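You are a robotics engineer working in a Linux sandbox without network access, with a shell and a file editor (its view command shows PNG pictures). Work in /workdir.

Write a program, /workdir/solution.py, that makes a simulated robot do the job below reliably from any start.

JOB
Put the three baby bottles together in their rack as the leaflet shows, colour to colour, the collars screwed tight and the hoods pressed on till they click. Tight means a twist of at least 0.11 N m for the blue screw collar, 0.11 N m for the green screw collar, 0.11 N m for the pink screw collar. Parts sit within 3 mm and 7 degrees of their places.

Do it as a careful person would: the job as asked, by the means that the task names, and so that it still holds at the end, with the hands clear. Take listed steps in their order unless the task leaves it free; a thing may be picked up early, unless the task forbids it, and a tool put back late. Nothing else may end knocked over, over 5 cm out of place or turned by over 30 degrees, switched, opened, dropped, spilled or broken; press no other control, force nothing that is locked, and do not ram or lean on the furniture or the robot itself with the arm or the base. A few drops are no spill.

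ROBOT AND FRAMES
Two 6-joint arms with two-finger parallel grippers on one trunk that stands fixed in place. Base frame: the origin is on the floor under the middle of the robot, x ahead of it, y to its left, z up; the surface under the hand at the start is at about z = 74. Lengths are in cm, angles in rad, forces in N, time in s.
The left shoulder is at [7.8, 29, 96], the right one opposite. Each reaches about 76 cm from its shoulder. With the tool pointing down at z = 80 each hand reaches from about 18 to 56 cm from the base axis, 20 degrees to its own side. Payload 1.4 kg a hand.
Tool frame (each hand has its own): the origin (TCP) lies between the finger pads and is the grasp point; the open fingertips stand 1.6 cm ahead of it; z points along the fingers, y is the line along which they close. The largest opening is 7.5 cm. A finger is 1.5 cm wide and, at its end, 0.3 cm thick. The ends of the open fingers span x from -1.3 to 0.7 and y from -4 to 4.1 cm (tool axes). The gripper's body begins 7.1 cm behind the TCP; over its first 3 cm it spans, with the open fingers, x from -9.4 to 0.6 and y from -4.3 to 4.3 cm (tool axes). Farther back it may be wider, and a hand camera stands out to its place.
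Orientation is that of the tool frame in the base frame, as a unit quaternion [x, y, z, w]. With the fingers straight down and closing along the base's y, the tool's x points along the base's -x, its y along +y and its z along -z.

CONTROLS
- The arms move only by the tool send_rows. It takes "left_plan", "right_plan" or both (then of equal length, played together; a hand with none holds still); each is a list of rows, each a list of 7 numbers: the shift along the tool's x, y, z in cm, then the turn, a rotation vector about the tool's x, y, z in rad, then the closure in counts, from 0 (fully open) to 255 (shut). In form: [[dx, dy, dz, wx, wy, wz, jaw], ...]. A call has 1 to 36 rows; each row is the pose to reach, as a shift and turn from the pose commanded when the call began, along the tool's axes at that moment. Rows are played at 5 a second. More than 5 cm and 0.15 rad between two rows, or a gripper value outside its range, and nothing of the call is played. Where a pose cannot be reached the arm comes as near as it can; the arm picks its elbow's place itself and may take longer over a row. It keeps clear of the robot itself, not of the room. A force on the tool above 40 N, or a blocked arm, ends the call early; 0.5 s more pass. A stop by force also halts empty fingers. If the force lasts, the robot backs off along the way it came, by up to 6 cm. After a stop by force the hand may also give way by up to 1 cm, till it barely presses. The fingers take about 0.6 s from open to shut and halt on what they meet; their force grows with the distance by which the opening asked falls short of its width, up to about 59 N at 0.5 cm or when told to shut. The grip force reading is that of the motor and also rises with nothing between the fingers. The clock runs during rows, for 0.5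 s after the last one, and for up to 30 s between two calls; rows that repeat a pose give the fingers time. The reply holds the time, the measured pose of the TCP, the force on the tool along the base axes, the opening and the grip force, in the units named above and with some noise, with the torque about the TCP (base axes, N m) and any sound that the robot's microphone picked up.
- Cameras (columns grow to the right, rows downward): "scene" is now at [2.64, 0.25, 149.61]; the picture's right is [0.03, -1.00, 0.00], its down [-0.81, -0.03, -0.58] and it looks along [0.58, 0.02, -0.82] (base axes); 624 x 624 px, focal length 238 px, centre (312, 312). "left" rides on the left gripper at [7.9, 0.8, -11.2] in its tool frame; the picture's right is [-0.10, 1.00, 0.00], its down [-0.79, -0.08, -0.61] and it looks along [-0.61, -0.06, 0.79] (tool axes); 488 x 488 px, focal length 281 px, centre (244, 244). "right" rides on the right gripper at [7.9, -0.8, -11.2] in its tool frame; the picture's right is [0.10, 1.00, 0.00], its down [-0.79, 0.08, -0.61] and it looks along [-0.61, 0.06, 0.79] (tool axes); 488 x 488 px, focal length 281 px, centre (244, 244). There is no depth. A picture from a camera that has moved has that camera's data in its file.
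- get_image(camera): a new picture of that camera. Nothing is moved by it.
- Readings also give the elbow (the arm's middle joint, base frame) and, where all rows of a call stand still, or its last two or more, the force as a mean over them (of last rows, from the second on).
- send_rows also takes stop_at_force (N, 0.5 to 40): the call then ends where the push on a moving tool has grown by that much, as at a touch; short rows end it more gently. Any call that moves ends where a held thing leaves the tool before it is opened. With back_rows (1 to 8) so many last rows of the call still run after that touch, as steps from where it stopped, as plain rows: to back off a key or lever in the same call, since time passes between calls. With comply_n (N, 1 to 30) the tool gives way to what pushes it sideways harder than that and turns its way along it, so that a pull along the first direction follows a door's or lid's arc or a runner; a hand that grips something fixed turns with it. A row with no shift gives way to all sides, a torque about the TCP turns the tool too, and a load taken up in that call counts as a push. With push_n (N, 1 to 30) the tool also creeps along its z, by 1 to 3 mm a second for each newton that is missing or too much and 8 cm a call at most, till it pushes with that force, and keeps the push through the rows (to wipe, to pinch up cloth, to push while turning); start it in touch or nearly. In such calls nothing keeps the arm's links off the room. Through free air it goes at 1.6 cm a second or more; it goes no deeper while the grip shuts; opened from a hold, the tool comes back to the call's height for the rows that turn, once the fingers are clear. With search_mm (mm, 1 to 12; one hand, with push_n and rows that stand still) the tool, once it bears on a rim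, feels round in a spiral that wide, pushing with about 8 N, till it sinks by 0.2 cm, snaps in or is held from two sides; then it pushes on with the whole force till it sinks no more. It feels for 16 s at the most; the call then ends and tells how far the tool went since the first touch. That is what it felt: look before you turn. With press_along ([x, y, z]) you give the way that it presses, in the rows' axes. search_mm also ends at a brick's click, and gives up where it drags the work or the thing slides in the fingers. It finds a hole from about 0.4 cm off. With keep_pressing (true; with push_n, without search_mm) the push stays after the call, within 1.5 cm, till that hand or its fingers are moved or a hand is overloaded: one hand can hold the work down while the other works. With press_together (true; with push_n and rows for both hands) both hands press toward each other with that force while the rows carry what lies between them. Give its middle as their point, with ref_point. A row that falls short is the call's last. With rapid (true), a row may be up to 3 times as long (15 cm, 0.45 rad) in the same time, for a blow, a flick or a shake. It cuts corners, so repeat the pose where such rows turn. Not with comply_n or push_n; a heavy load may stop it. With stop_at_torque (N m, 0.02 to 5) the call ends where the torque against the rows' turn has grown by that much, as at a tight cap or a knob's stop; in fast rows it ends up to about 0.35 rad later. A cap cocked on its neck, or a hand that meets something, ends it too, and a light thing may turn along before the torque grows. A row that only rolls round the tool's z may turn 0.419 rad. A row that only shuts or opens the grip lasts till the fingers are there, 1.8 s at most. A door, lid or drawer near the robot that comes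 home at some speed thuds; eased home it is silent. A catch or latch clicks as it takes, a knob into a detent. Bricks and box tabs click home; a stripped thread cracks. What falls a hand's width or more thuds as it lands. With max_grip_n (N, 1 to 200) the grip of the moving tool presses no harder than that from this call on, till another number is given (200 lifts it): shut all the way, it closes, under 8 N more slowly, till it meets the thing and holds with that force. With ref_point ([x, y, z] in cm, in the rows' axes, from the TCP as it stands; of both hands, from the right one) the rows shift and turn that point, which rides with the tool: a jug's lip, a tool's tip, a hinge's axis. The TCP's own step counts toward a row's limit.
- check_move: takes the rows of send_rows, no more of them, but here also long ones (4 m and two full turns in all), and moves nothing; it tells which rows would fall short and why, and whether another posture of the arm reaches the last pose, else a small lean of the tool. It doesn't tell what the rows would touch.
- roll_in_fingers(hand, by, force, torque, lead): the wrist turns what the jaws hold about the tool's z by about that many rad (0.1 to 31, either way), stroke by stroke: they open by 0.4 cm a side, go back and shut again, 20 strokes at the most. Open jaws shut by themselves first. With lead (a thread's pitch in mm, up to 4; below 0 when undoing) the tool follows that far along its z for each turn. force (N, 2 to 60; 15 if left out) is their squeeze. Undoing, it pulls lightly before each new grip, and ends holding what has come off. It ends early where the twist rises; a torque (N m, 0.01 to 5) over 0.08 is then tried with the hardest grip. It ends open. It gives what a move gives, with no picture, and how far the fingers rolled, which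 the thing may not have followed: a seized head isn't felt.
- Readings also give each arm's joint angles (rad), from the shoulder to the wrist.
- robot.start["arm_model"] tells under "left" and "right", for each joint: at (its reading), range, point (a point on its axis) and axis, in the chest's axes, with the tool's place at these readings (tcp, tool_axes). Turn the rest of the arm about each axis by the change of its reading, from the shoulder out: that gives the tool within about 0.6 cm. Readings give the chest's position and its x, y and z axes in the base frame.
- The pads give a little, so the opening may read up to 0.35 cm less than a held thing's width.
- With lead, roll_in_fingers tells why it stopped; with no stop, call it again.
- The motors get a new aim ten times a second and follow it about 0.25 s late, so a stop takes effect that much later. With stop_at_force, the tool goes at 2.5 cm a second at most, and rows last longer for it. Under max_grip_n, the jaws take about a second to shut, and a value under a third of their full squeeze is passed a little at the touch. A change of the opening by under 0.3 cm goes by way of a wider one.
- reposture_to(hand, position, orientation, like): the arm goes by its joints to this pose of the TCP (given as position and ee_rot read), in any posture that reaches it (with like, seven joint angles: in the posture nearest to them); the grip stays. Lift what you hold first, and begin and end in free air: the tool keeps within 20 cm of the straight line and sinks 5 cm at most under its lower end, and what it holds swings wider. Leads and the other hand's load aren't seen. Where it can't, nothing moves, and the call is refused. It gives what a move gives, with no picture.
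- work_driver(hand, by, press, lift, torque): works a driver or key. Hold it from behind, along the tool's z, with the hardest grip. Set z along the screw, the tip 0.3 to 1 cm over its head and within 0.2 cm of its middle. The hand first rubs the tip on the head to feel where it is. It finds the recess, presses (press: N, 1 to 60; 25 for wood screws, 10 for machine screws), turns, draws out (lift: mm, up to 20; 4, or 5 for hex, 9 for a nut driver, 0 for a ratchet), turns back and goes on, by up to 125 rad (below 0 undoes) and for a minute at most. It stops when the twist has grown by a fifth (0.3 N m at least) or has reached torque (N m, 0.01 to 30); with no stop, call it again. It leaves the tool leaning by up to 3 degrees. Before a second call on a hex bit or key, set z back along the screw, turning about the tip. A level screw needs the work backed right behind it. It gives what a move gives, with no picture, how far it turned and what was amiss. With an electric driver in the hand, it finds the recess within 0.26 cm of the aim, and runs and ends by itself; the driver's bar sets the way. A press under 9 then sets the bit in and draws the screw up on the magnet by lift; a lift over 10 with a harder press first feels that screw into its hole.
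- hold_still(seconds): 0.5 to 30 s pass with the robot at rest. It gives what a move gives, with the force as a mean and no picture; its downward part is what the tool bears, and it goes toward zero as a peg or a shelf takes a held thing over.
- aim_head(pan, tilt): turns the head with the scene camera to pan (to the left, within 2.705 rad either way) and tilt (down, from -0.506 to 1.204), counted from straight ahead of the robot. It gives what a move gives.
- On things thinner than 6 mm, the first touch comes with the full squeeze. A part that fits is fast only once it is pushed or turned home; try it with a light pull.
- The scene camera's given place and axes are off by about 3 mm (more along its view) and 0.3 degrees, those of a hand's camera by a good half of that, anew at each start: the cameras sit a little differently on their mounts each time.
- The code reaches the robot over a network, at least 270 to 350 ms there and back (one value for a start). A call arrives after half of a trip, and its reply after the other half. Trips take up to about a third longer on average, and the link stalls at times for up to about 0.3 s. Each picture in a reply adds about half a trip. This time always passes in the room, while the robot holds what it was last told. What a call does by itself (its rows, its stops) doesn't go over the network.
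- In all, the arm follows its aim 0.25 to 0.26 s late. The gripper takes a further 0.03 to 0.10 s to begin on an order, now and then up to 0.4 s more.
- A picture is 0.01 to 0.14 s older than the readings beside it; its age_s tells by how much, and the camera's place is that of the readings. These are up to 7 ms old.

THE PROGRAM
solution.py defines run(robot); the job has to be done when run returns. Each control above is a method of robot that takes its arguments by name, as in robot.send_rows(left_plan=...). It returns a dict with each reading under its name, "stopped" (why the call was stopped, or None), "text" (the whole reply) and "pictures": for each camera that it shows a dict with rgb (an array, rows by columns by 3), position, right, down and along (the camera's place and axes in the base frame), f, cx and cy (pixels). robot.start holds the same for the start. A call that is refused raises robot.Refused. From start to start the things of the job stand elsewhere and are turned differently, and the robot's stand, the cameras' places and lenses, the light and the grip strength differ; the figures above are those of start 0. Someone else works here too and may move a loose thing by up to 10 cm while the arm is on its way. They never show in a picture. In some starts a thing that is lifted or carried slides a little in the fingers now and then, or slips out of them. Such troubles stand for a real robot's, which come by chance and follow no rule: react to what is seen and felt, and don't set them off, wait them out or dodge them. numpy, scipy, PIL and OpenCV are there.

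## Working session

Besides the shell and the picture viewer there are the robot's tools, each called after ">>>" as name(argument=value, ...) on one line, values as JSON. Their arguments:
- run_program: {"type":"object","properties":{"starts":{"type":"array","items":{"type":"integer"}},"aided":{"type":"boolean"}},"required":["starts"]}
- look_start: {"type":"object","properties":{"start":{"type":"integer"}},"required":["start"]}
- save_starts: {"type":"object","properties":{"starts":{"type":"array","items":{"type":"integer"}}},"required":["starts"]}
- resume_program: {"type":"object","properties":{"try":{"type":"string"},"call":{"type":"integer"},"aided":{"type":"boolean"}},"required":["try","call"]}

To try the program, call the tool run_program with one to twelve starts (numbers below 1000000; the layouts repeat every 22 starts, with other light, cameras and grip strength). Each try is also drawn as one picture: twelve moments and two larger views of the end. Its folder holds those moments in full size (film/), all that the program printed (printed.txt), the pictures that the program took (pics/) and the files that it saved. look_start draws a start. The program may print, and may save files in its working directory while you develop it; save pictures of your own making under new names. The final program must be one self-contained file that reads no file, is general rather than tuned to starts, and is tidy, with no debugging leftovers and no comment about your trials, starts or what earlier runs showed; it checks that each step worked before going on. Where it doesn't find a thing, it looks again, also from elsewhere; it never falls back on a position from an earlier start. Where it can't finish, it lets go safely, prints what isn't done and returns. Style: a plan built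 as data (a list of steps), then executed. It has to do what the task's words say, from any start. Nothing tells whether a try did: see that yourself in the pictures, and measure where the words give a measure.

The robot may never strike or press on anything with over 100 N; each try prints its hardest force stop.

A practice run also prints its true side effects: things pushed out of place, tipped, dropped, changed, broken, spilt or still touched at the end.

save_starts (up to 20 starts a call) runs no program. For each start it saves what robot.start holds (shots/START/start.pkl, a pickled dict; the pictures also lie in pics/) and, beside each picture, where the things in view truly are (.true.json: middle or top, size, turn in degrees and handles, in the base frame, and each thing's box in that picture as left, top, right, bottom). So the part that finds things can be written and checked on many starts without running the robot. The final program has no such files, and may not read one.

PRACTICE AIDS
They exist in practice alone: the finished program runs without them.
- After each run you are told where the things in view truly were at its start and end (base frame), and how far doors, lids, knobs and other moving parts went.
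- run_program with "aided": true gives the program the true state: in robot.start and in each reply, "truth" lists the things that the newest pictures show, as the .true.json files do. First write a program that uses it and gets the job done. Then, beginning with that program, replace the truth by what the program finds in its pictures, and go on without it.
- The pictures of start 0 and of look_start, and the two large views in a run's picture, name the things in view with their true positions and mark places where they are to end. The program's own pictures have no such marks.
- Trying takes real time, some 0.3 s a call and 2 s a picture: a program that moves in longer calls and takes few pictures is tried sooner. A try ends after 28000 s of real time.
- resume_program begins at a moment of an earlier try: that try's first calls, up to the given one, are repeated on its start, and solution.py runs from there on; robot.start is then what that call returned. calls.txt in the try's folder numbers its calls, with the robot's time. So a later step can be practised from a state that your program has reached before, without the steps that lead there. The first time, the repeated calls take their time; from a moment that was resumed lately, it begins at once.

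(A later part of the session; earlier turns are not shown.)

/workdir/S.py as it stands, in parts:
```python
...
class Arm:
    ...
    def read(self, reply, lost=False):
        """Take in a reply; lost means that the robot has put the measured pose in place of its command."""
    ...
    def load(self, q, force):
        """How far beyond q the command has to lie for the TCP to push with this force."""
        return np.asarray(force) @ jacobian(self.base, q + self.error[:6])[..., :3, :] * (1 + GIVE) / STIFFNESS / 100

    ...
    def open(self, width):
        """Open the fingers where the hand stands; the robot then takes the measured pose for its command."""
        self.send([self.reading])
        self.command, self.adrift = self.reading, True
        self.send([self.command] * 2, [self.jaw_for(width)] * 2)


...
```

>>> run_program(starts=[308,309,310,312,314,316,317,320,323,327])

```text
start 308: the program ran to its end; ended at 1450 s after 801 calls; force stops 0; side effects: none; picture: runs/068_start308/film.png
truly, at the start (base frame, cm): blue baby bottle middle [49.1, 46.9, 78.9], turned -101.0 degrees; vent tube middle [47.9, 34.0, 76.1], turned 148.0 degrees; vent insert middle [42.9, 20.4, 75.7], turned 146.0 degrees; bottle teat middle [45.8, -20.5, 77.1], turned -33.0 degrees; green baby bottle middle [76.5, 29.6, 78.9], turned -33.0 degrees; vent tube middle [36.0, 36.6, 76.0], turned 159.0 degrees; vent insert middle [35.5, 19.9, 75.7], turned 39.0 degrees; bottle teat middle [36.2, -40.1, 77.1], turned 78.0 degrees; pink baby bottle middle [37.7, -3.5, 78.9], turned -147.0 degrees; vent tube middle [33.4, 42.5, 75.3], turned 111.0 degrees; vent insert middle [53.8, 26.1, 75.7], turned 56.0 degrees; bottle teat middle [62.0,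 -7.3, 76.3], turned 125.0 degrees; blue screw collar middle [45.6, -51.4, 75.3], turned 6.0 degrees; blue teat hood middle [45.3, -41.1, 77.2], turned -123.0 degrees; green screw collar middle [46.6, -31.8, 76.1], turned 138.0 degrees; green teat hood middle [62.2, -35.2, 77.2], turned -79.0 degrees
truly, at the end (base frame, cm): blue baby bottle middle [51.5, 7.2, 79.7], turned -1.0 degrees; green baby bottle middle [51.5, -2.1, 79.7], turned 169.0 degrees; vent tube middle [51.4, -11.4, 81.3], turned 168.0 degrees; pink baby bottle middle [51.5, -11.4, 79.7], turned -18.0 degrees; vent tube middle [51.5, -2.1, 81.3], turned -106.0 degrees; blue screw collar middle [51.5, 7.2, 84.8], turned -157.0 degrees; blue teat hood middle [51.5, 7.2, 87.8], turned -71.0 degrees; green screw collar middle [51.5, -2.1, 84.8], turned 17.0 degrees; green teat hood middle [51.5, -2.1, 87.8], turned -41.0 degrees; pink screw collar middle [51.5, -11.4, 84.8], turned -155.0 degrees; pink teat hood middle [51.5, -11.4, 87.8], turned 13.0 degrees; bottle board middle [46.8, 27.3, 76.4], turned -89.0 degrees

start 309: the program ran to its end; ended at 1377 s after 744 calls; force stops 0; side effects: none; picture: runs/068_start309/film.png
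truly, at the start (base frame, cm): blue baby bottle middle [35.0, 38.1, 78.9], turned -171.0 degrees; vent tube middle [64.2, 31.0, 75.3], turned 21.0 degrees; vent insert middle [62.9, 18.3, 75.7], turned -136.0 degrees; bottle teat middle [32.9, -11.6, 76.3], turned 18.0 degrees; green baby bottle middle [50.1, 22.6, 79.7], turned 150.0 degrees; vent tube middle [38.0, -4.5, 75.3], turned 52.0 degrees; vent insert middle [59.7, 0.2, 74.9], turned 106.0 degrees; bottle teat middle [73.2, -36.3, 76.3], turned 74.0 degrees; pink baby bottle middle [37.7, 6.6, 79.7], turned 5.0 degrees; vent tube middle [45.9, 31.3, 75.7], turned 135.0 degrees; vent insert middle [61.3, -14.9, 74.9], turned 49.0 degrees; bottle teat middle [33.9, -21.6, 76.3], turned 132.0 degrees; blue screw collar middle [52.7, -34.5, 76.1], turned 53.0 degrees; blue teat hood middle [41.2, -50.3, 77.2], turned -79.0 degrees; green screw collar middle [41.4, -19.5, 75.3], turned -5.0 degrees; green teat hood middle [61.5, -52.0, 77.2], turned 135.0 degrees
truly, at the end (base frame, cm): blue baby bottle middle [51.5, -2.8, 79.7], turned -31.0 degrees; vent tube middle [51.3, -11.9, 81.3], turned -169.0 degrees; vent insert middle [51.4, -2.7, 85.8], turned 32.0 degrees; green baby bottle middle [51.3, -11.9, 79.7], turned -118.0 degrees; vent tube middle [51.2, -21.2, 81.3], turned -56.0 degrees; vent insert middle [51.3, -12.0, 85.8], turned -118.0 degrees; bottle teat middle [51.2, -21.2, 87.1], turned -171.0 degrees; pink baby bottle middle [51.2, -21.2, 79.7], turned 101.0 degrees; vent tube middle [51.4, -2.8, 81.3], turned -118.0 degrees; vent insert middle [51.2, -21.1, 85.8], turned 135.0 degrees; blue screw collar middle [51.5, -2.8, 84.8], turned -77.0 degrees; blue teat hood middle [51.5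, -2.8, 87.8], turned -20.0 degrees; green screw collar middle [51.3, -11.9, 84.8], turned 89.0 degrees; green teat hood middle [51.3, -11.9, 87.8], turned 177.0 degrees; pink screw collar middle [51.2, -21.2, 84.8], turned -21.0 degrees; pink teat hood middle [51.2, -21.2, 87.8], turned -89.0 degrees

start 310: the program ran to its end; ended at 1365 s after 752 calls; force stops 0; side effects: none; picture: runs/068_start310/film.png
truly, at the start (base frame, cm): blue baby bottle middle [33.5, 28.1, 79.7], turned -83.0 degrees; vent tube middle [40.3, 9.0, 75.3], turned -8.0 degrees; vent insert middle [38.2, -8.8, 74.9], turned 93.0 degrees; bottle teat middle [32.9, -1.2, 76.3], turned -36.0 degrees; green baby bottle middle [44.1, 22.9, 79.7], turned 26.0 degrees; vent tube middle [35.6, 37.3, 75.9], turned -81.0 degrees; vent insert middle [59.7, 48.9, 74.9], turned 147.0 degrees; bottle teat middle [36.8, -15.4, 76.3], turned 115.0 degrees; pink baby bottle middle [55.3, 36.5, 79.7], turned -159.0 degrees; vent tube middle [60.2, 27.5, 76.1], turned 23.0 degrees; vent insert middle [50.6, 20.3, 75.7], turned -75.0 degrees; blue screw collar middle [49.5, -31.6, 76.1], turned 52.0 degrees; blue teat hood middle [47.7, -22.7, 77.2], turned -73.0 degrees; green screw collar middle [42.1, -30.2, 76.1], turned 2.0 degrees; pink screw collar middle [39.5, -43.8, 76.1], turned -165.0 degrees; pink teat hood middle [31.7, -42.4, 76.9], turned 86.0 degrees
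truly, at the end (base frame, cm): blue baby bottle middle [51.5, 7.2, 79.7], turned 47.0 degrees; vent tube middle [51.4, 7.2, 81.3], turned -137.0 degrees; bottle teat middle [51.5, 7.2, 87.1], turned 136.0 degrees; green baby bottle middle [51.4, -2.1, 79.7], turned -172.0 degrees; vent tube middle [51.3, -2.2, 81.3], turned -62.0 degrees; bottle teat middle [51.3, -2.2, 87.1], turned -50.0 degrees; pink baby bottle middle [51.4, -11.2, 79.7], turned -85.0 degrees; vent tube middle [51.4, -11.2, 81.3], turned -174.0 degrees; blue screw collar middle [51.5, 7.2, 84.8], turned -125.0 degrees; blue teat hood middle [51.5, 7.2, 87.8], turned -50.0 degrees; green screw collar middle [51.4, -2.1, 84.8], turned -139.0 degrees; green teat hood middle [51.4, -2.1, 87.8], turned 134.0 degrees; pink screw collar middle [51.4, -11.2, 84.8], turned 34.0 degrees; pink teat hood middle [51.4, -11.2, 87.8], turned 161.0 degrees

start 312: the program ran to its end; ended at 1387 s after 729 calls; force stops 0; side effects: none; picture: runs/068_start312/film.png
truly, at the start (base frame, cm): blue baby bottle middle [37.3, 41.9, 79.7], turned 110.0 degrees; vent tube middle [34.4, 18.0, 75.7], turned -152.0 degrees; vent insert middle [50.2, 54.9, 74.9], turned 37.0 degrees; bottle teat middle [29.3, -11.3, 76.7], turned 102.0 degrees; green baby bottle middle [29.1, 40.4, 79.7], turned -159.0 degrees; vent tube middle [30.1, 25.6, 75.7], turned -100.0 degrees; vent insert middle [38.0, 50.3, 74.9], turned -17.0 degrees; bottle teat middle [54.1, -15.8, 77.1], turned 160.0 degrees; pink baby bottle middle [66.2, 42.9, 78.9], turned -110.0 degrees; vent tube middle [43.4, 28.6, 76.1], turned -45.0 degrees; vent insert middle [28.7, 8.4, 74.9], turned 114.0 degrees; bottle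 teat middle [56.3, 5.3, 76.3], turned -23.0 degrees; blue screw collar middle [61.9, -47.4, 75.3], turned -83.0 degrees; blue teat hood middle [52.5, -24.4, 77.2], turned -3.0 degrees; green screw collar middle [35.8, -26.3, 76.1], turned 94.0 degrees; green teat hood middle [39.9, -33.6, 77.2], turned 105.0 degrees
truly, at the end (base frame, cm): blue baby bottle middle [46.1, 12.1, 79.7], turned 177.0 degrees; green baby bottle middle [46.3, 2.9, 79.7], turned -80.0 degrees; vent tube middle [46.1, -6.3, 81.3], turned -167.0 degrees; pink baby bottle middle [46.2, -6.3, 79.7], turned -52.0 degrees; vent tube middle [46.2, 2.9, 81.3], turned -112.0 degrees; blue screw collar middle [46.1, 12.1, 84.8], turned 122.0 degrees; blue teat hood middle [46.1, 12.1, 87.8], turned 33.0 degrees; green screw collar middle [46.3, 2.9, 84.8], turned -96.0 degrees; green teat hood middle [46.3, 2.9, 87.8], turned 144.0 degrees; pink screw collar middle [46.2, -6.3, 84.8], turned -54.0 degrees; pink teat hood middle [46.2, -6.3, 87.8], turned 133.0 degrees; bottle board middle [43.4, 33.3, 76.4], turned -90.0 degrees; teat board middle [41.9, -26.1, 74.4], turned -92.0 degrees

start 314: the program ran to its end; ended at 1317 s after 715 calls; force stops 0; side effects: none; picture: runs/068_start314/film.png
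truly, at the start (base frame, cm): blue baby bottle middle [28.9, -0.3, 78.9], turned 140.0 degrees; vent tube middle [21.6, 25.0, 75.7], turned 132.0 degrees; vent insert middle [21.2, 35.5, 74.9], turned 146.0 degrees; bottle teat middle [42.8, -33.1, 77.1], turned 59.0 degrees; green baby bottle middle [49.8, 24.7, 79.7], turned 145.0 degrees; vent tube middle [26.1, 42.1, 75.7], turned -172.0 degrees; vent insert middle [34.8, 24.3, 75.7], turned -77.0 degrees; bottle teat middle [42.9, -40.6, 77.1], turned 152.0 degrees; pink baby bottle middle [32.1, 35.4, 79.7], turned 86.0 degrees; vent tube middle [35.4, 9.7, 75.3], turned -13.0 degrees; bottle teat middle [50.9, -8.1, 76.3], turned 89.0 degrees; blue screw collar middle [68.7, -42.3, 75.3], turned -5.0 degrees; blue teat hood middle [57.5, -32.4, 76.4], turned -46.0 degrees; green screw collar middle [30.9, -31.8, 76.1], turned 23.0 degrees; green teat hood middle [52.1, -48.0, 76.4], turned -87.0 degrees; pink screw collar middle [31.2, -10.5, 75.3], turned 105.0 degrees
truly, at the end (base frame, cm): blue baby bottle middle [41.0, 7.0, 79.7], turned -61.0 degrees; green baby bottle middle [41.0, -2.1, 79.7], turned -105.0 degrees; vent tube middle [40.9, -2.2, 81.3], turned -158.0 degrees; pink baby bottle middle [41.1, -11.5, 79.7], turned 148.0 degrees; vent tube middle [41.0, -11.5, 81.3], turned -175.0 degrees; blue screw collar middle [41.0, 7.0, 84.8], turned -177.0 degrees; blue teat hood middle [41.0, 7.0, 87.8], turned 2.0 degrees; green screw collar middle [41.0, -2.1, 84.8], turned -169.0 degrees; green teat hood middle [41.0, -2.1, 87.8], turned -26.0 degrees; pink screw collar middle [41.1, -11.5, 84.8], turned 176.0 degrees; pink teat hood middle [41.1, -11.5, 87.8], turned 33.0 degrees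; teat board middle [38.4, -32.7, 74.4], turned -90.0 degrees; bottle board middle [38.4, 28.3, 76.4], turned -90.0 degrees

start 316: the program ran to its end; ended at 1294 s after 729 calls; force stops 0; side effects: none; picture: runs/068_start316/film.png
truly, at the start (base frame, cm): blue baby bottle middle [41.1, 51.2, 79.7], turned 47.0 degrees; vent tube middle [63.3, 38.2, 75.7], turned -26.0 degrees; vent insert middle [35.6, 17.9, 74.9], turned -32.0 degrees; bottle teat middle [39.5, 10.9, 76.3], turned 167.0 degrees; green baby bottle middle [61.7, 22.0, 78.9], turned 100.0 degrees; vent tube middle [30.4, 35.9, 75.3], turned 1.0 degrees; bottle teat middle [42.5, -28.7, 77.1], turned 44.0 degrees; pink baby bottle middle [47.9, 31.8, 79.7], turned -77.0 degrees; vent tube middle [40.0, 31.9, 76.1], turned -81.0 degrees; vent insert middle [42.2, 21.0, 74.9], turned 97.0 degrees; bottle teat middle [51.4, -22.4, 77.1], turned 172.0 degrees; blue screw collar middle [48.6, -49.8, 75.3], turned 0.0 degrees; blue teat hood middle [46.7, -40.6, 76.4], turned -141.0 degrees; green screw collar middle [31.9, -18.2, 75.8], turned 62.0 degrees; green teat hood middle [40.5, -8.8, 76.9], turned -2.0 degrees; pink screw collar middle [41.6, 2.9, 75.3], turned 177.0 degrees
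truly, at the end (base frame, cm): blue baby bottle middle [51.4, 17.2, 79.7], turned 142.0 degrees; vent tube middle [51.5, 7.9, 81.3], turned 134.0 degrees; green baby bottle middle [51.5, 8.0, 79.7], turned -129.0 degrees; vent tube middle [51.3, -1.2, 81.3], turned 2.0 degrees; pink baby bottle middle [51.4, -1.3, 79.7], turned 106.0 degrees; blue screw collar middle [51.4, 17.2, 84.8], turned -172.0 degrees; blue teat hood middle [51.4, 17.2, 87.8], turned -86.0 degrees; green screw collar middle [51.5, 8.0, 84.8], turned -132.0 degrees; green teat hood middle [51.5, 8.0, 87.8], turned -37.0 degrees; pink screw collar middle [51.4, -1.3, 84.8], turned 27.0 degrees; pink teat hood middle [51.4, -1.3, 87.8], turned 45.0 degrees

start 317: the program ran to its end; ended at 1253 s after 689 calls; force stops 0; side effects: none; picture: runs/068_start317/film.png
truly, at the start (base frame, cm): blue baby bottle middle [77.1, 18.5, 78.9], turned -32.0 degrees; vent tube middle [36.9, -15.5, 75.3], turned -131.0 degrees; vent insert middle [38.5, 1.1, 75.7], turned 158.0 degrees; bottle teat middle [60.5, -26.1, 76.3], turned 10.0 degrees; green baby bottle middle [58.3, 2.2, 79.7], turned 3.0 degrees; vent tube middle [60.7, -13.5, 75.3], turned -21.0 degrees; vent insert middle [52.0, 2.2, 75.7], turned -74.0 degrees; bottle teat middle [63.4, -64.4, 76.3], turned 2.0 degrees; pink baby bottle middle [34.5, -5.7, 78.9], turned -159.0 degrees; vent tube middle [44.7, 27.2, 75.6], turned 134.0 degrees; vent insert middle [66.7, 31.7, 74.9], turned 60.0 degrees; bottle teat middle [42.4, -38.0, 77.1], turned -54.0 degrees; blue screw collar middle [40.6, -65.2, 75.3], turned 28.0 degrees; blue teat hood middle [41.3, -53.4, 77.2], turned 176.0 degrees; green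 screw collar middle [32.5, -23.5, 75.3], turned 13.0 degrees; green teat hood middle [57.0, -41.6, 77.2], turned -130.0 degrees
truly, at the end (base frame, cm): blue baby bottle middle [51.4, -7.9, 79.7], turned 81.0 degrees; vent tube middle [51.3, -17.0, 81.3], turned -130.0 degrees; bottle teat middle [51.3, -7.9, 87.1], turned 144.0 degrees; green baby bottle middle [51.4, -17.1, 79.7], turned 131.0 degrees; vent tube middle [51.3, -26.5, 81.3], turned -29.0 degrees; bottle teat middle [51.3, -26.5, 87.1], turned 178.0 degrees; pink baby bottle middle [51.3, -26.5, 79.7], turned -55.0 degrees; vent tube middle [51.3, -7.9, 81.3], turned -177.0 degrees; vent insert middle [51.3, -8.0, 85.8], turned 163.0 degrees; blue screw collar middle [51.4, -7.9, 84.8], turned -122.0 degrees; blue teat hood middle [51.4, -7.9, 87.8], turned -128.0 degrees; green screw collar middle [51.4, -17.1, 84.8], turned 145.0 degrees; green teat hood middle [51.4, -17.1, 87.8], turned -103.0 degrees; pink screw collar middle [51.3, -26.5, 84.8], turned 92.0 degrees; pink teat hood middle [51.3, -26.5, 87.8], turned -177.0 degrees

start 320: the program ran to its end; ended at 1318 s after 705 calls; force stops 0; side effects: none; picture: runs/068_start320/film.png
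truly, at the start (base frame, cm): blue baby bottle middle [71.4, 20.9, 76.5], turned -92.0 degrees; vent tube middle [42.4, -8.1, 75.3], turned 176.0 degrees; vent insert middle [33.5, -2.1, 74.9], turned -10.0 degrees; vent tube middle [44.6, 7.9, 76.1], turned -48.0 degrees; vent insert middle [37.6, -9.8, 74.9], turned -7.0 degrees; bottle teat middle [34.9, -39.6, 77.1], turned 77.0 degrees; pink baby bottle middle [47.5, 39.7, 78.9], turned -179.0 degrees; vent tube middle [68.3, 9.7, 75.3], turned -172.0 degrees; vent insert middle [39.4, -26.6, 74.9], turned -99.0 degrees; blue screw collar middle [58.5, -42.9, 76.1], turned -85.0 degrees; blue teat hood middle [57.0, -55.2, 77.2], turned 169.0 degrees; green screw collar middle [40.9, -50.5, 76.1], turned -73.0 degrees; pink screw collar middle [48.7, -54.5, 76.1], turned 176.0 degrees; pink teat hood middle [32.8, -26.3, 76.4], turned 121.0 degrees; bottle rack middle [51.2, -17.2, 75.4], turned -90.0 degrees; bottle board middle [48.4, 13.3, 76.4], turned -90.0 degrees
truly, at the end (base frame, cm): blue baby bottle middle [51.3, -7.9, 79.7], turned 120.0 degrees; vent tube middle [51.2, -17.0, 81.3], turned -134.0 degrees; bottle teat middle [51.2, -26.2, 87.1], turned 74.0 degrees; green baby bottle middle [51.2, -17.1, 79.7], turned -176.0 degrees; vent tube middle [51.3, -7.9, 81.3], turned -164.0 degrees; pink baby bottle middle [51.3, -26.3, 79.7], turned -106.0 degrees; vent tube middle [51.3, -26.2, 81.3], turned -138.0 degrees; blue screw collar middle [51.3, -7.9, 84.8], turned 97.0 degrees; blue teat hood middle [51.3, -7.9, 87.8], turned -141.0 degrees; green screw collar middle [51.2, -17.1, 84.8], turned 104.0 degrees; green teat hood middle [51.2, -17.1, 87.8], turned 95.0 degrees; pink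 screw collar middle [51.3, -26.3, 84.8], turned -8.0 degrees; pink teat hood middle [51.3, -26.3, 87.8], turned 97.0 degrees

start 323: the program ran to its end; ended at 1500 s after 800 calls; force stops 0; side effects: none; picture: runs/068_start323/film.png
truly, at the start (base frame, cm): blue baby bottle middle [42.9, 41.3, 78.9], turned 114.0 degrees; vent tube middle [32.4, 24.9, 75.7], turned -22.0 degrees; vent insert middle [40.6, 26.2, 75.7], turned -88.0 degrees; bottle teat middle [40.5, -18.2, 76.3], turned -163.0 degrees; green baby bottle middle [71.7, 27.5, 76.5], turned -99.0 degrees; vent tube middle [34.2, -0.5, 75.3], turned 52.0 degrees; vent insert middle [44.1, 9.9, 74.9], turned -95.0 degrees; bottle teat middle [37.7, -8.4, 76.3], turned 178.0 degrees; pink baby bottle middle [57.8, 40.4, 78.9], turned 52.0 degrees; vent tube middle [53.0, 23.9, 76.1], turned -5.0 degrees; vent insert middle [50.8, 17.1, 75.7], turned 176.0 degrees; bottle teat middle [67.0, -53.6, 76.3], turned 85.0 degrees; blue screw collar middle [60.9, -27.7, 76.1], turned -76.0 degrees; blue teat hood middle [50.0, -43.4, 77.2], turned -77.0 degrees; green screw collar middle [70.9, -36.3, 75.3], turned -14.0 degrees; green teat hood middle [38.7, -50.9, 77.0], turned 13.0 degrees
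truly, at the end (base frame, cm): blue baby bottle middle [51.6, 2.1, 79.7], turned -122.0 degrees; vent tube middle [51.4, -7.1, 81.3], turned -56.0 degrees; green baby bottle middle [51.4, -7.1, 79.7], turned 46.0 degrees; vent tube middle [51.6, 2.1, 81.3], turned -77.0 degrees; pink baby bottle middle [51.4, -16.3, 79.7], turned 165.0 degrees; vent tube middle [51.3, -16.3, 81.3], turned -36.0 degrees; blue screw collar middle [51.6, 2.1, 84.8], turned 72.0 degrees; blue teat hood middle [51.6, 2.1, 87.8], turned -16.0 degrees; green screw collar middle [51.4, -7.1, 84.8], turned -169.0 degrees; green teat hood middle [51.4, -7.1, 87.8], turned 112.0 degrees; pink screw collar middle [51.4, -16.3, 84.8], turned 102.0 degrees; pink teat hood middle [51.4, -16.3, 87.8], turned -90.0 degrees

start 327: the program ran to its end; ended at 1439 s after 768 calls; force stops 0; side effects: none; picture: runs/068_start327/film.png
truly, at the start (base frame, cm): blue baby bottle middle [40.2, 12.3, 78.9], turned 145.0 degrees; vent tube middle [39.3, 6.4, 75.3], turned 15.0 degrees; vent insert middle [61.4, 12.8, 74.9], turned -46.0 degrees; bottle teat middle [59.7, -4.6, 76.3], turned -10.0 degrees; green baby bottle middle [54.4, 43.6, 79.7], turned 24.0 degrees; vent tube middle [33.5, 42.2, 75.7], turned -37.0 degrees; vent insert middle [42.8, 19.8, 74.9], turned 76.0 degrees; bottle teat middle [37.4, -9.4, 76.3], turned -110.0 degrees; pink baby bottle middle [52.1, 52.4, 78.9], turned -30.0 degrees; vent tube middle [48.3, 20.4, 76.1], turned 168.0 degrees; vent insert middle [68.9, 58.6, 74.9], turned -170.0 degrees; bottle teat middle [61.1, 3.5, 76.3], turned -32.0 degrees; blue screw collar middle [56.1, -37.8, 76.1], turned -115.0 degrees; blue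 teat hood middle [79.2, -38.6, 76.4], turned 152.0 degrees; green screw collar middle [34.6, -19.6, 76.1], turned -42.0 degrees; green teat hood middle [48.4, -18.0, 77.2], turned -30.0 degrees
truly, at the end (base frame, cm): blue baby bottle middle [51.7, 12.1, 79.7], turned -58.0 degrees; vent tube middle [51.5, 2.9, 81.3], turned -146.0 degrees; green baby bottle middle [51.5, 2.8, 79.7], turned 147.0 degrees; pink baby bottle middle [51.5, -6.3, 79.7], turned 34.0 degrees; vent tube middle [51.5, -6.3, 81.3], turned -151.0 degrees; blue screw collar middle [51.7, 12.1, 84.8], turned 114.0 degrees; blue teat hood middle [51.7, 12.1, 87.8], turned -171.0 degrees; green screw collar middle [51.5, 2.8, 84.8], turned 165.0 degrees; green teat hood middle [51.5, 2.8, 87.8], turned -1.0 degrees; pink screw collar middle [51.5, -6.3, 84.8], turned 19.0 degrees; pink teat hood middle [51.5, -6.3, 87.8], turned -17.0 degrees
```

```bash
cd /workdir && ls runs/068_start308 | head; for d in runs/068_*; do echo $d; cat $d/printed.txt | head; done
```

```text
calls.txt
film
film.png
pics
printed.txt
solution.py
runs/068_start308
runs/068_start309
runs/068_start310
runs/068_start312
runs/068_start314
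runs/068_start316
runs/068_start317
runs/068_start320
runs/068_start323
runs/068_start327
```

```bash
cd /workdir && cmp solution.py runs/068_start308/solution.py && echo same; ls runs/068_start308/film runs/068_start308/pics | head -40; ls runs/068_start308/pics | wc -l; sed -n '1,3p;600,606p' runs/068_start308/calls.txt | cut -c1-400; grep -c -i click runs/068_*/calls.txt; grep -c -i -E "thud|crack" runs/068_*/calls.txt
```

```text
same
runs/068_start308/film:
00_0s.png
01_41s.png
02_94s.png
03_155s.png
04_218s.png
05_343s.png
06_476s.png
07_695s.png
08_813s.png
09_1005s.png
10_1183s.png
11_1450s.png

runs/068_start308/pics:
000_left.json
000_left.png
000_right.json
000_right.png
000_scene.json
000_scene.png
007_scene.json
007_scene.png
008_scene.json
008_scene.png
010_left.json
010_left.png
013_left.json
013_left.png
015_left.json
015_left.png
018_left.json
018_left.png
020_left.json
020_left.png
023_left.json
023_left.png
027_right.json
027_right.png
029_right.json
440
1 0.9 s reposture_to
2 3.9 s send_rows
3 5.0 s reposture_to
600 1092.7 s send_rows
601 1093.7 s send_rows
602 1095.2 s send_rows
603 1100.5 s send_rows
604 1100.8 s get_image
605 1103.1 s send_rows
606 1104.8 s send_rows
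runs/068_start308/calls.txt:0
runs/068_start309/calls.txt:0
runs/068_start310/calls.txt:0
runs/068_start312/calls.txt:0
runs/068_start314/calls.txt:0
runs/068_start316/calls.txt:0
runs/068_start317/calls.txt:0
runs/068_start320/calls.txt:0
runs/068_start323/calls.txt:0
runs/068_start327/calls.txt:0
runs/068_start308/calls.txt:0
runs/068_start309/calls.txt:0
runs/068_start310/calls.txt:0
runs/068_start312/calls.txt:0
runs/068_start314/calls.txt:0
runs/068_start316/calls.txt:0
runs/068_start317/calls.txt:0
runs/068_start320/calls.txt:0
runs/068_start323/calls.txt:0
runs/068_start327/calls.txt:0
```

```bash
cd /workdir && cat > tmp/fin1.py <<'E'
import glob,json,cv2,numpy as np,sys
run=sys.argv[1]
tiles=[]
for d in sorted(glob.glob(f'/workdir/runs/{run}_*')):
    f=sorted(glob.glob(d+'/film/*.png'))[-1]
    im=cv2.imread(f); h,w=im.shape[:2]
    c=im[int(.27*h):int(.64*h),int(.08*w):int(.92*w)]
    c=cv2.resize(c,(880,388),interpolation=cv2.INTER_CUBIC)
    cv2.putText(c,d[-3:],(6,24),0,0.8,(0,255,255),2)
    tiles.append(c)
cv2.imwrite('/workdir/tmp/fin1.png',np.vstack([np.hstack(tiles[i:i+2]) for i in range(0,len(tiles),2)]))
E
python3 tmp/fin1.py 068; cat runs/068_start308/pics/010_left.json
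```

```text
{"position": [29.41, 18.13, 109.28], "right": [0.577, 0.8165, 0.0201], "down": [0.5412, -0.4007, 0.7393], "along": [0.6117, -0.4156, -0.6731], "f": 280.8, "cx": 244.0, "cy": 244.0, "age_s": 0.133}
```

View /workdir/tmp/fin1.png

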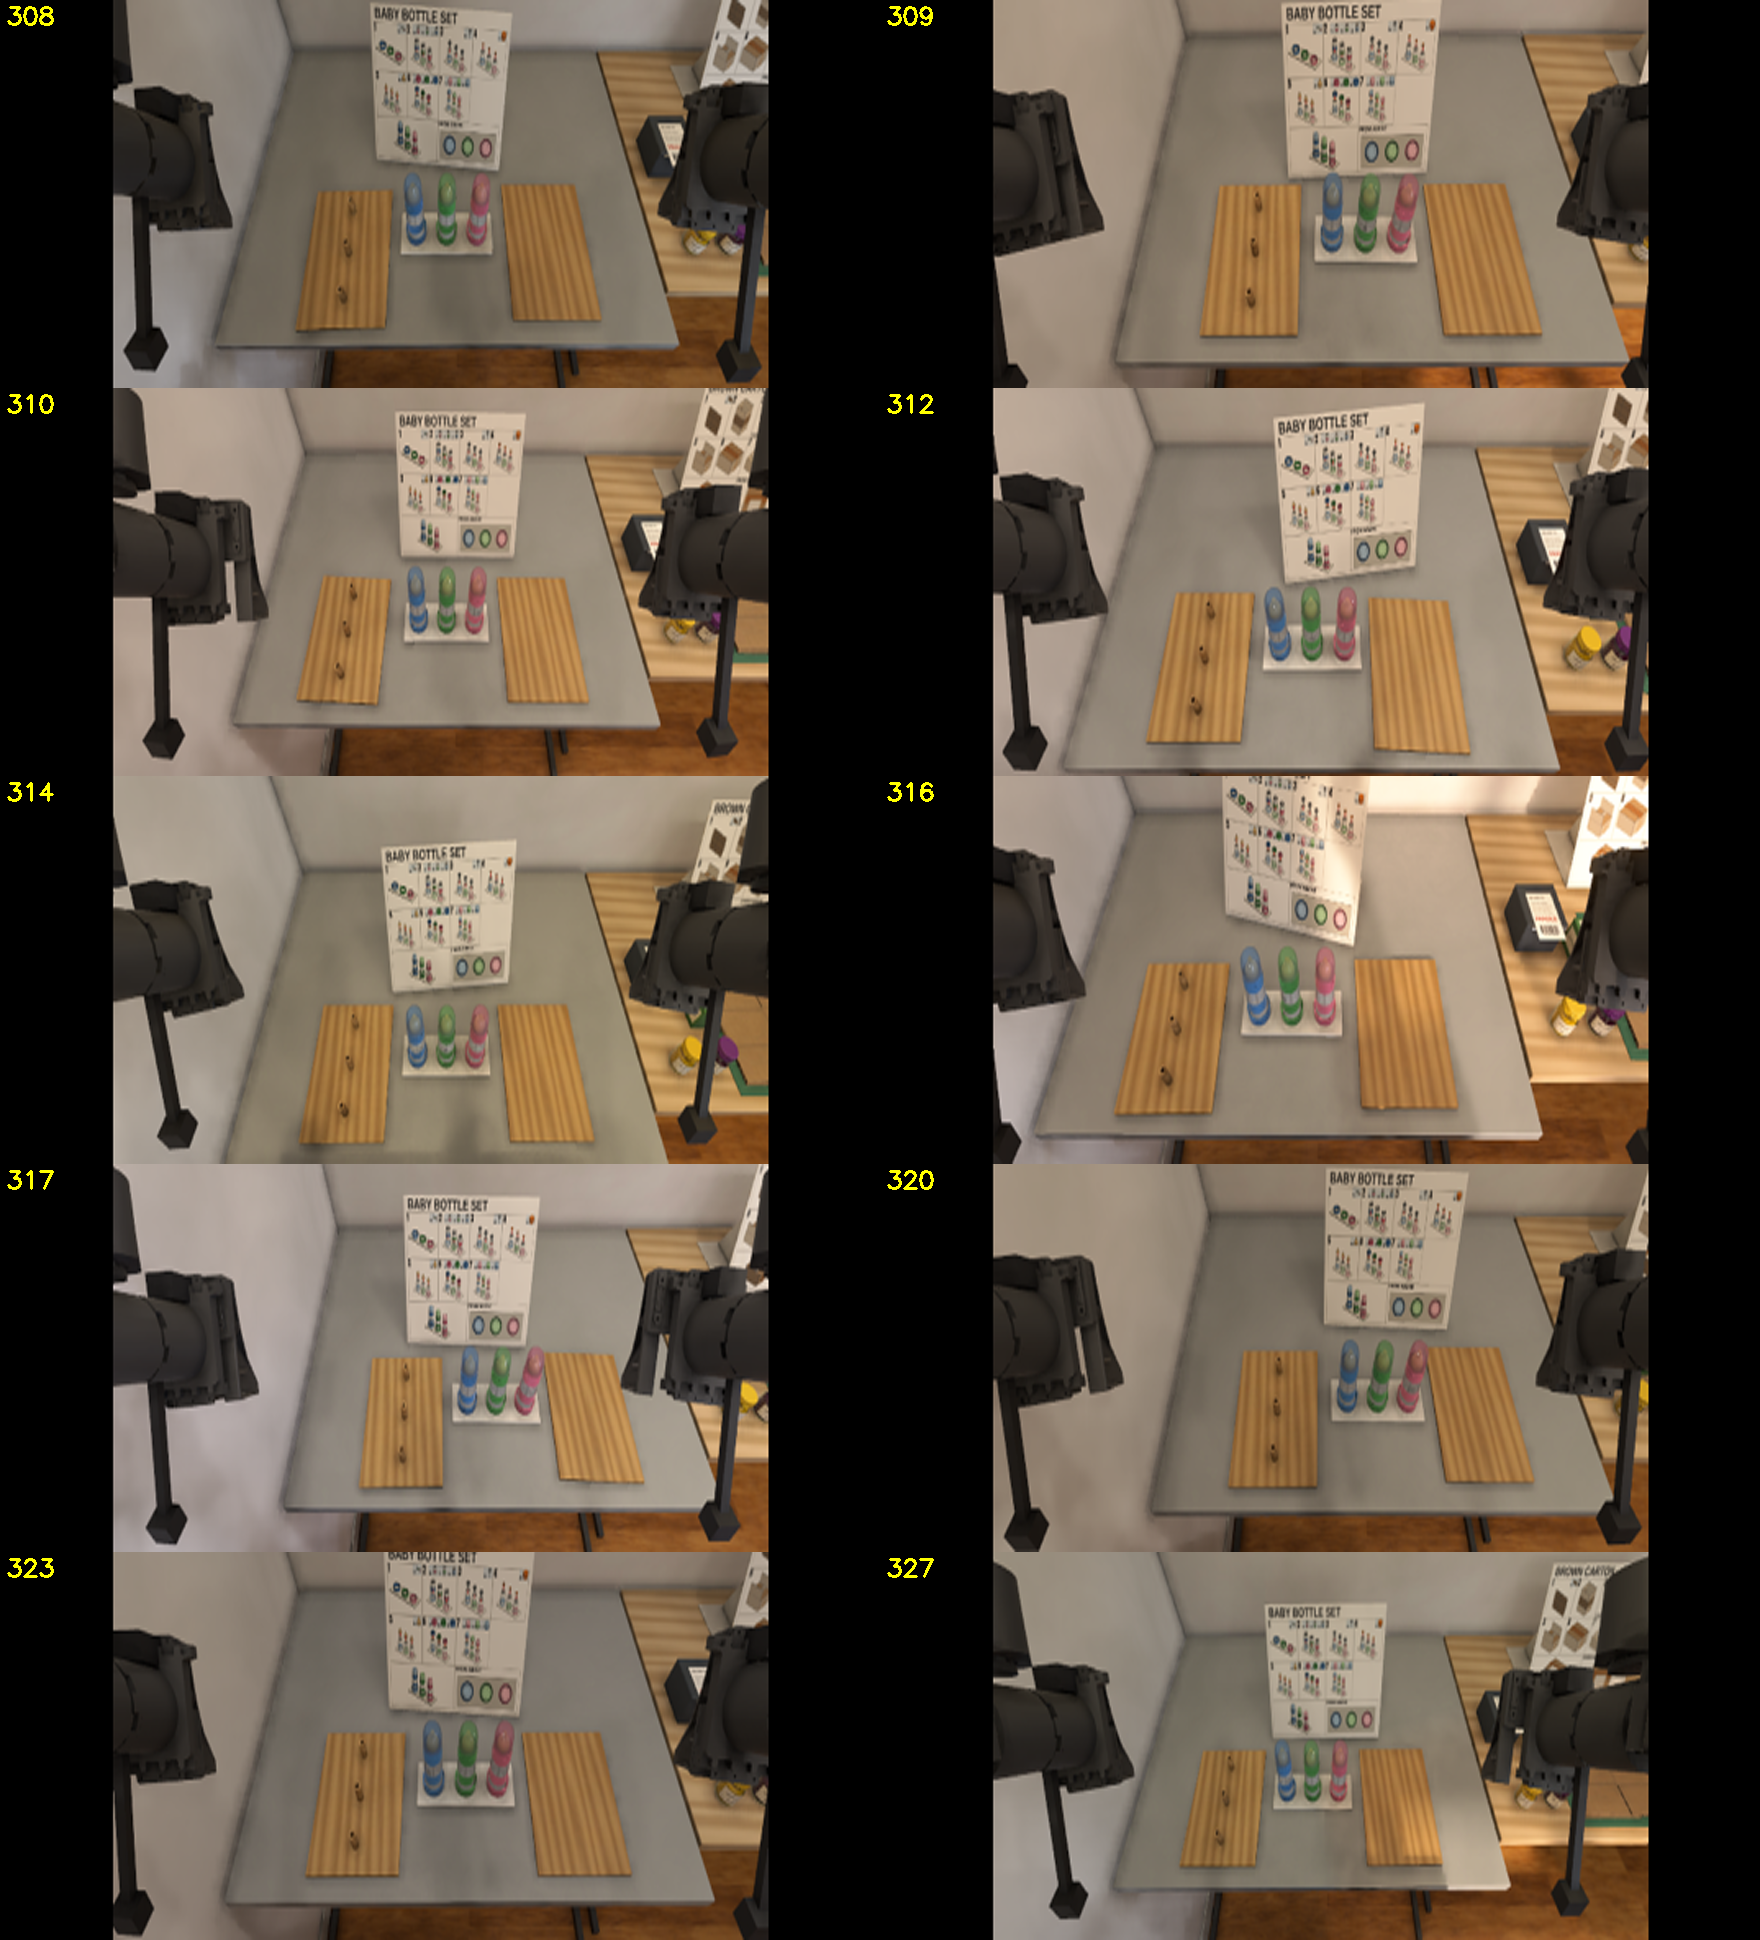

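```bash
cd /workdir && cat > tmp/fin2.py <<'E'
import glob,json,cv2,numpy as np,sys
tiles=[]
for d in sorted(glob.glob('/workdir/runs/068_*')):
    fs=sorted(glob.glob(d+'/film/*.png'))
    a,b=[cv2.cvtColor(cv2.imread(f),cv2.COLOR_BGR2LAB)[...,2] for f in (fs[1],fs[-1])]
    h,w=a.shape
    im=np.clip((np.dstack([b,b,a]).astype(int)-125)*5,0,255).astype(np.uint8)
    c=cv2.resize(im[int(.36*h):int(.64*h),int(.28*w):int(.74*w)],(660,300),interpolation=cv2.INTER_CUBIC)
    cv2.putText(c,d[-3:],(6,24),0,0.8,(0,255,255),2)
    tiles.append(c)
cv2.imwrite('/workdir/tmp/fin2.png',np.vstack([np.hstack(tiles[i:i+2]) for i in range(0,len(tiles),2)]))
E
python3 tmp/fin2.py
grep -h -E "STROKE|stroke|twist|firm" runs/067_start289/log.txt | head -5; awk '/STEP screw collar blue/,/STEP screw collar green/' runs/067_start289/log.txt | tail -22 | cut -c1-230; grep -c -i click runs/067_*/log.txt
```

```text
  #488 closed 5.0 40.4
  #490 t=878.2 l 19r at [45.45  2.43 85.56] miss [ 0.06  0.14 -0.42] dq [  0  15 -12   6 -11 -15] F [-6.9  3.6 16.9] T [ 0.01 -0.05  0.13] w 4.98
  #494 t=887.7 l 19r at [45.19  1.93 85.89] miss [ 0.13  0.06 -0.09] dq [  4   8 -11   5   3   7] F [-6.8  8.7 -0.8] T [-0.09  0.03 -0.08] w 6.76
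  #495 LOOK q=0.72 n=978 l dp [ 0.01 -0.04  0.03] dw [-0.1 -0.1 -0. ] blue collar:[-0.01  0.01 -0.15]/0d s0.91n194 
  #496 t=889.8 l 2r at [45.11  1.82 85.89] miss [ 0.02 -0.04 -0.01] dq [ 0  0  0 -1 -1 -2] F [-0.9  0.1  1. ] T [ 0.   -0.02  0.1 ] w 6.76
  #497 closed 5.0 40.1
  #499 t=898.6 l 19r at [45.5   2.32 85.64] miss [ 0.12  0.02 -0.19] dq [  0   9 -10   2  -5 -10] F [-7.6  3.7 17.3] T [-0.11 -0.02  0.11] w 5.0
  #503 t=908.0 l 19r at [45.09  1.97 85.71] miss [ 0.04  0.09 -0.12] dq [ 2  2  1 -2  0  5] F [-8.2  8.8 -1.3] T [-0.11 -0.02 -0.08] w 6.72
  #504 LOOK q=0.73 n=960 l dp [-0.05  0.08  0.01] dw [-0. -0.  0.] blue collar:[-0.   -0.01 -0.08]/0d s0.86n192 
  #505 t=910.2 l 2r at [44.98  1.86 85.69] miss [-0.05 -0.05 -0.01] dq [ 0  2 -3  4  2 -5] F [-2.6  3.2 -2. ] T [ 0.04 -0.05 -0.05] w 6.72
  #506 closed 4.97 41.2
  #508 t=919.5 l 19r at [45.55  2.45 85.41] miss [ 0.18  0.15 -0.33] dq [  2  14 -14  -1 -13 -46] F [-7.5  3.9 17.9] T [-0.09 -0.15  0.51] w 4.88
  #512 t=928.9 l 19r at [45.04  1.81 85.49] miss [-0.01 -0.07 -0.25] dq [ -1   2   6 -10   1   6] F [-7.9  8.2 -1. ] T [-0.1  -0.04 -0.07] w 6.73
  #513 LOOK q=0.76 n=969 l dp [ 0.02 -0.01 -0.03] dw [0.1 0.  0.1] blue collar:[-0.01  0.02 -0.04]/0d s0.90n196 
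  #514 t=931.1 l 2r at [45.04  1.96 85.6 ] miss [-0.02  0.12 -0.07] dq [ 0  6 -9 11 -6 -1] F [ 4.4 -4.9 -1.3] T [0.02 0.03 0.05] w 6.73
  #515 closed 5.02 40.8
  #517 t=940.1 l 19r at [45.45  2.41 85.29] miss [ 0.09  0.1  -0.42] dq [  0  15 -11  -2 -12 -46] F [-7.2  2.4 16.7] T [ 0.02 -0.17  0.49] w 5.0
  #521 t=949.4 l 19r at [45.1   1.94 85.44] miss [ 0.06  0.05 -0.27] dq [  0   1   9 -14  -3  15] F [-8.6  9.9 -1.3] T [-0.08 -0.01 -0.05] w 6.75
  #522 t=952.1 l 8r at [45.03  1.86 90.75] miss [-0.01 -0.04  0.05] dq [-1  3 -8  6  0  2] F [-0.1  1.3 -4.1] T [ 0.02 -0.05 -0.04] w 6.75
  #523 LOOK q=0.82 n=919 l dp [ 0.03 -0.03 -0.05] dw [0.1 0.  0.2] blue collar:[ 0.01 -0.01 -0.07]/0d s0.98n164 
  #524 t=954.8 l 3r at [45.    1.81 92.48] miss [-0.07  0.01 -0.22] dq [  0  -8  24 -17   1   1] F [-8.9  9.4 -3.6] T [-0.07 -0.05  0.02] w 6.75
STEP screw collar green #524 t=954.8 cpu=80
runs/067_start281/log.txt:0
runs/067_start284/log.txt:0
runs/067_start285/log.txt:0
runs/067_start289/log.txt:0
runs/067_start291/log.txt:0
runs/067_start293/log.txt:0
runs/067_start296/log.txt:0
runs/067_start297/log.txt:0
runs/067_start299/log.txt:0
runs/067_start304/log.txt:0
```

View /workdir/tmp/fin2.png

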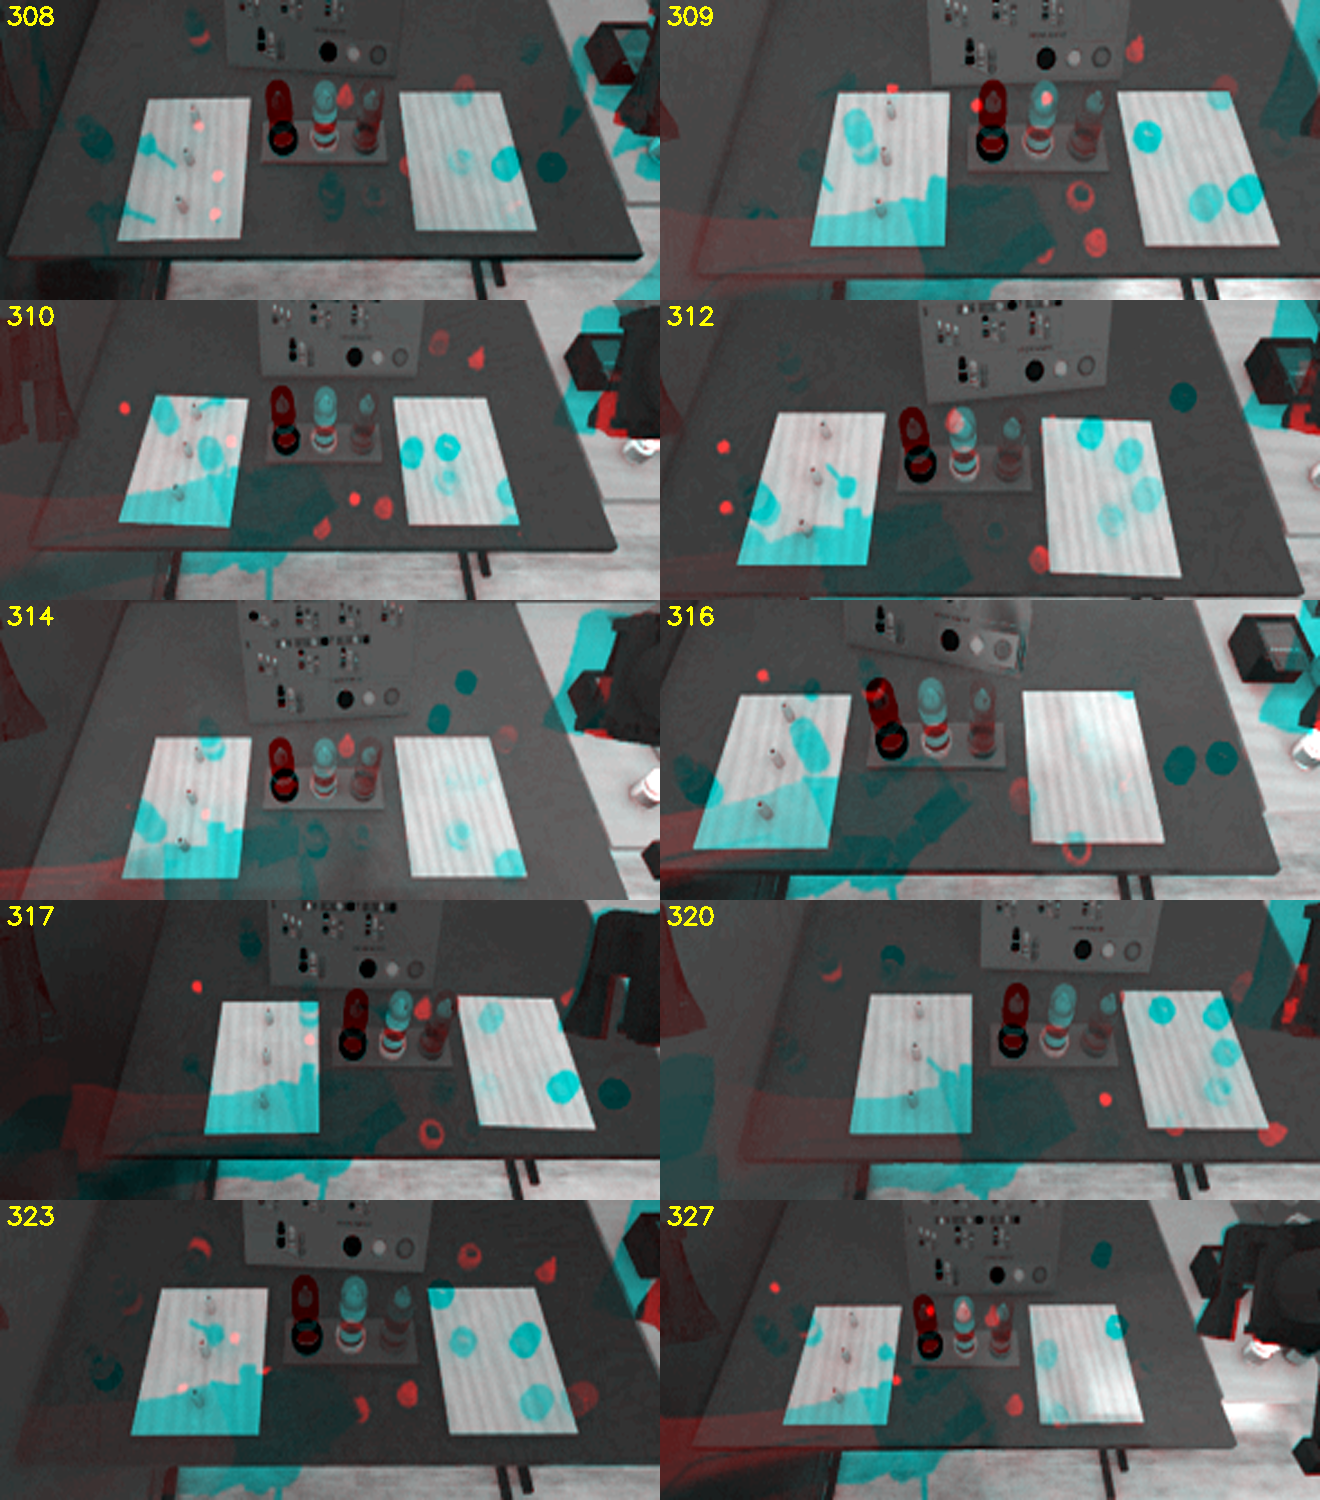

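```bash
cd /workdir && cat > tmp/fin3.py <<'E'
import glob,json,cv2,numpy as np
G={308:(51.5,-2.1),309:(51.3,-11.9),310:(51.4,-2.1),312:(46.3,2.9),314:(41,-2.1),316:(51.5,8),317:(51.4,-17.1),320:(51.2,-17.1),323:(51.4,-7.1),327:(51.5,2.8)}
rows=[]
for s,(x,y) in G.items():
    visits=[[],[],[]]; last=None
    for f in sorted(glob.glob(f'/workdir/runs/068_start{s}/pics/*t.json')):
        j=json.load(open(f)); sd=1 if 'left' in f else -1
        C=np.array([[-.1*sd,1,0],[-.79,-.08*sd,-.61],[-.61,-.06*sd,.79]]); W=np.array([j['right'],j['down'],j['along']])
        tcp=np.array(j['position'])-W.T@C@np.array([7.9,.8*sd,-11.2])
        k=[i for i in range(3) if np.hypot(tcp[0]-x,tcp[1]-y-(1-i)*9.3)<3.5 and tcp[2]<97]
        k=k[0] if k else None
        if k is not None:
            if last!=k: visits[k].append(None)
            visits[k][-1]=(f,j,W)
        last=k
    print(s,[len(v) for v in visits])
    t=[]
    for i in range(3):
        f,j,W=visits[i][2]
        p=W@(np.array([x,y+(1-i)*9.3,86])-j['position']); u=j['f']*p[:2]/p[2]+244
        c=cv2.getRectSubPix(cv2.imread(f.replace('.json','.png')),(170,170),tuple(map(float,u)))
        c=cv2.resize(c,(250,250),interpolation=cv2.INTER_CUBIC); cv2.putText(c,f"{s} {'bgp'[i]}",(4,18),0,.55,(0,255,255),2); t.append(c)
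    rows.append(np.hstack(t))
cv2.imwrite('/workdir/tmp/fin3.png',np.vstack([np.hstack(rows[i:i+2]) for i in range(0,10,2)]))
E
python3 tmp/fin3.py; grep -n "clicked" src/*.py | head -4; python3 - <<'E'
import re,glob
v=[]
for f in glob.glob('/workdir/runs/067_*/log.txt'):
    for seg in re.split(r'STEP ',open(f).read()):
        if seg.startswith('screw'):
            t=[float(m.split()[-1]) for m in re.findall(r' T \[([^\]]*)\]',seg)]
            v.append(sorted(t)[-2])
print(len(v),min(v),max(v))
E
```

```text
308 [7, 7, 10]
309 [8, 8, 8]
310 [7, 8, 8]
312 [7, 8, 8]
314 [8, 8, 8]
316 [8, 8, 8]
317 [7, 7, 7]
320 [7, 7, 7]
323 [8, 8, 7]
327 [7, 8, 7]
src/20_shapes.py:156:        self.seated = self.clicked = False
src/50_arm.py:49:            self.work.clicked = True
src/80_job.py:395:            if thing.clicked or (seen and aslant and self.sits(thing, colour)):
src/80_job.py:431:                if thing.clicked or self.sits(thing, colour, max(rim.passed, leg.fall + 0.25)):
30 0.3 0.5
```

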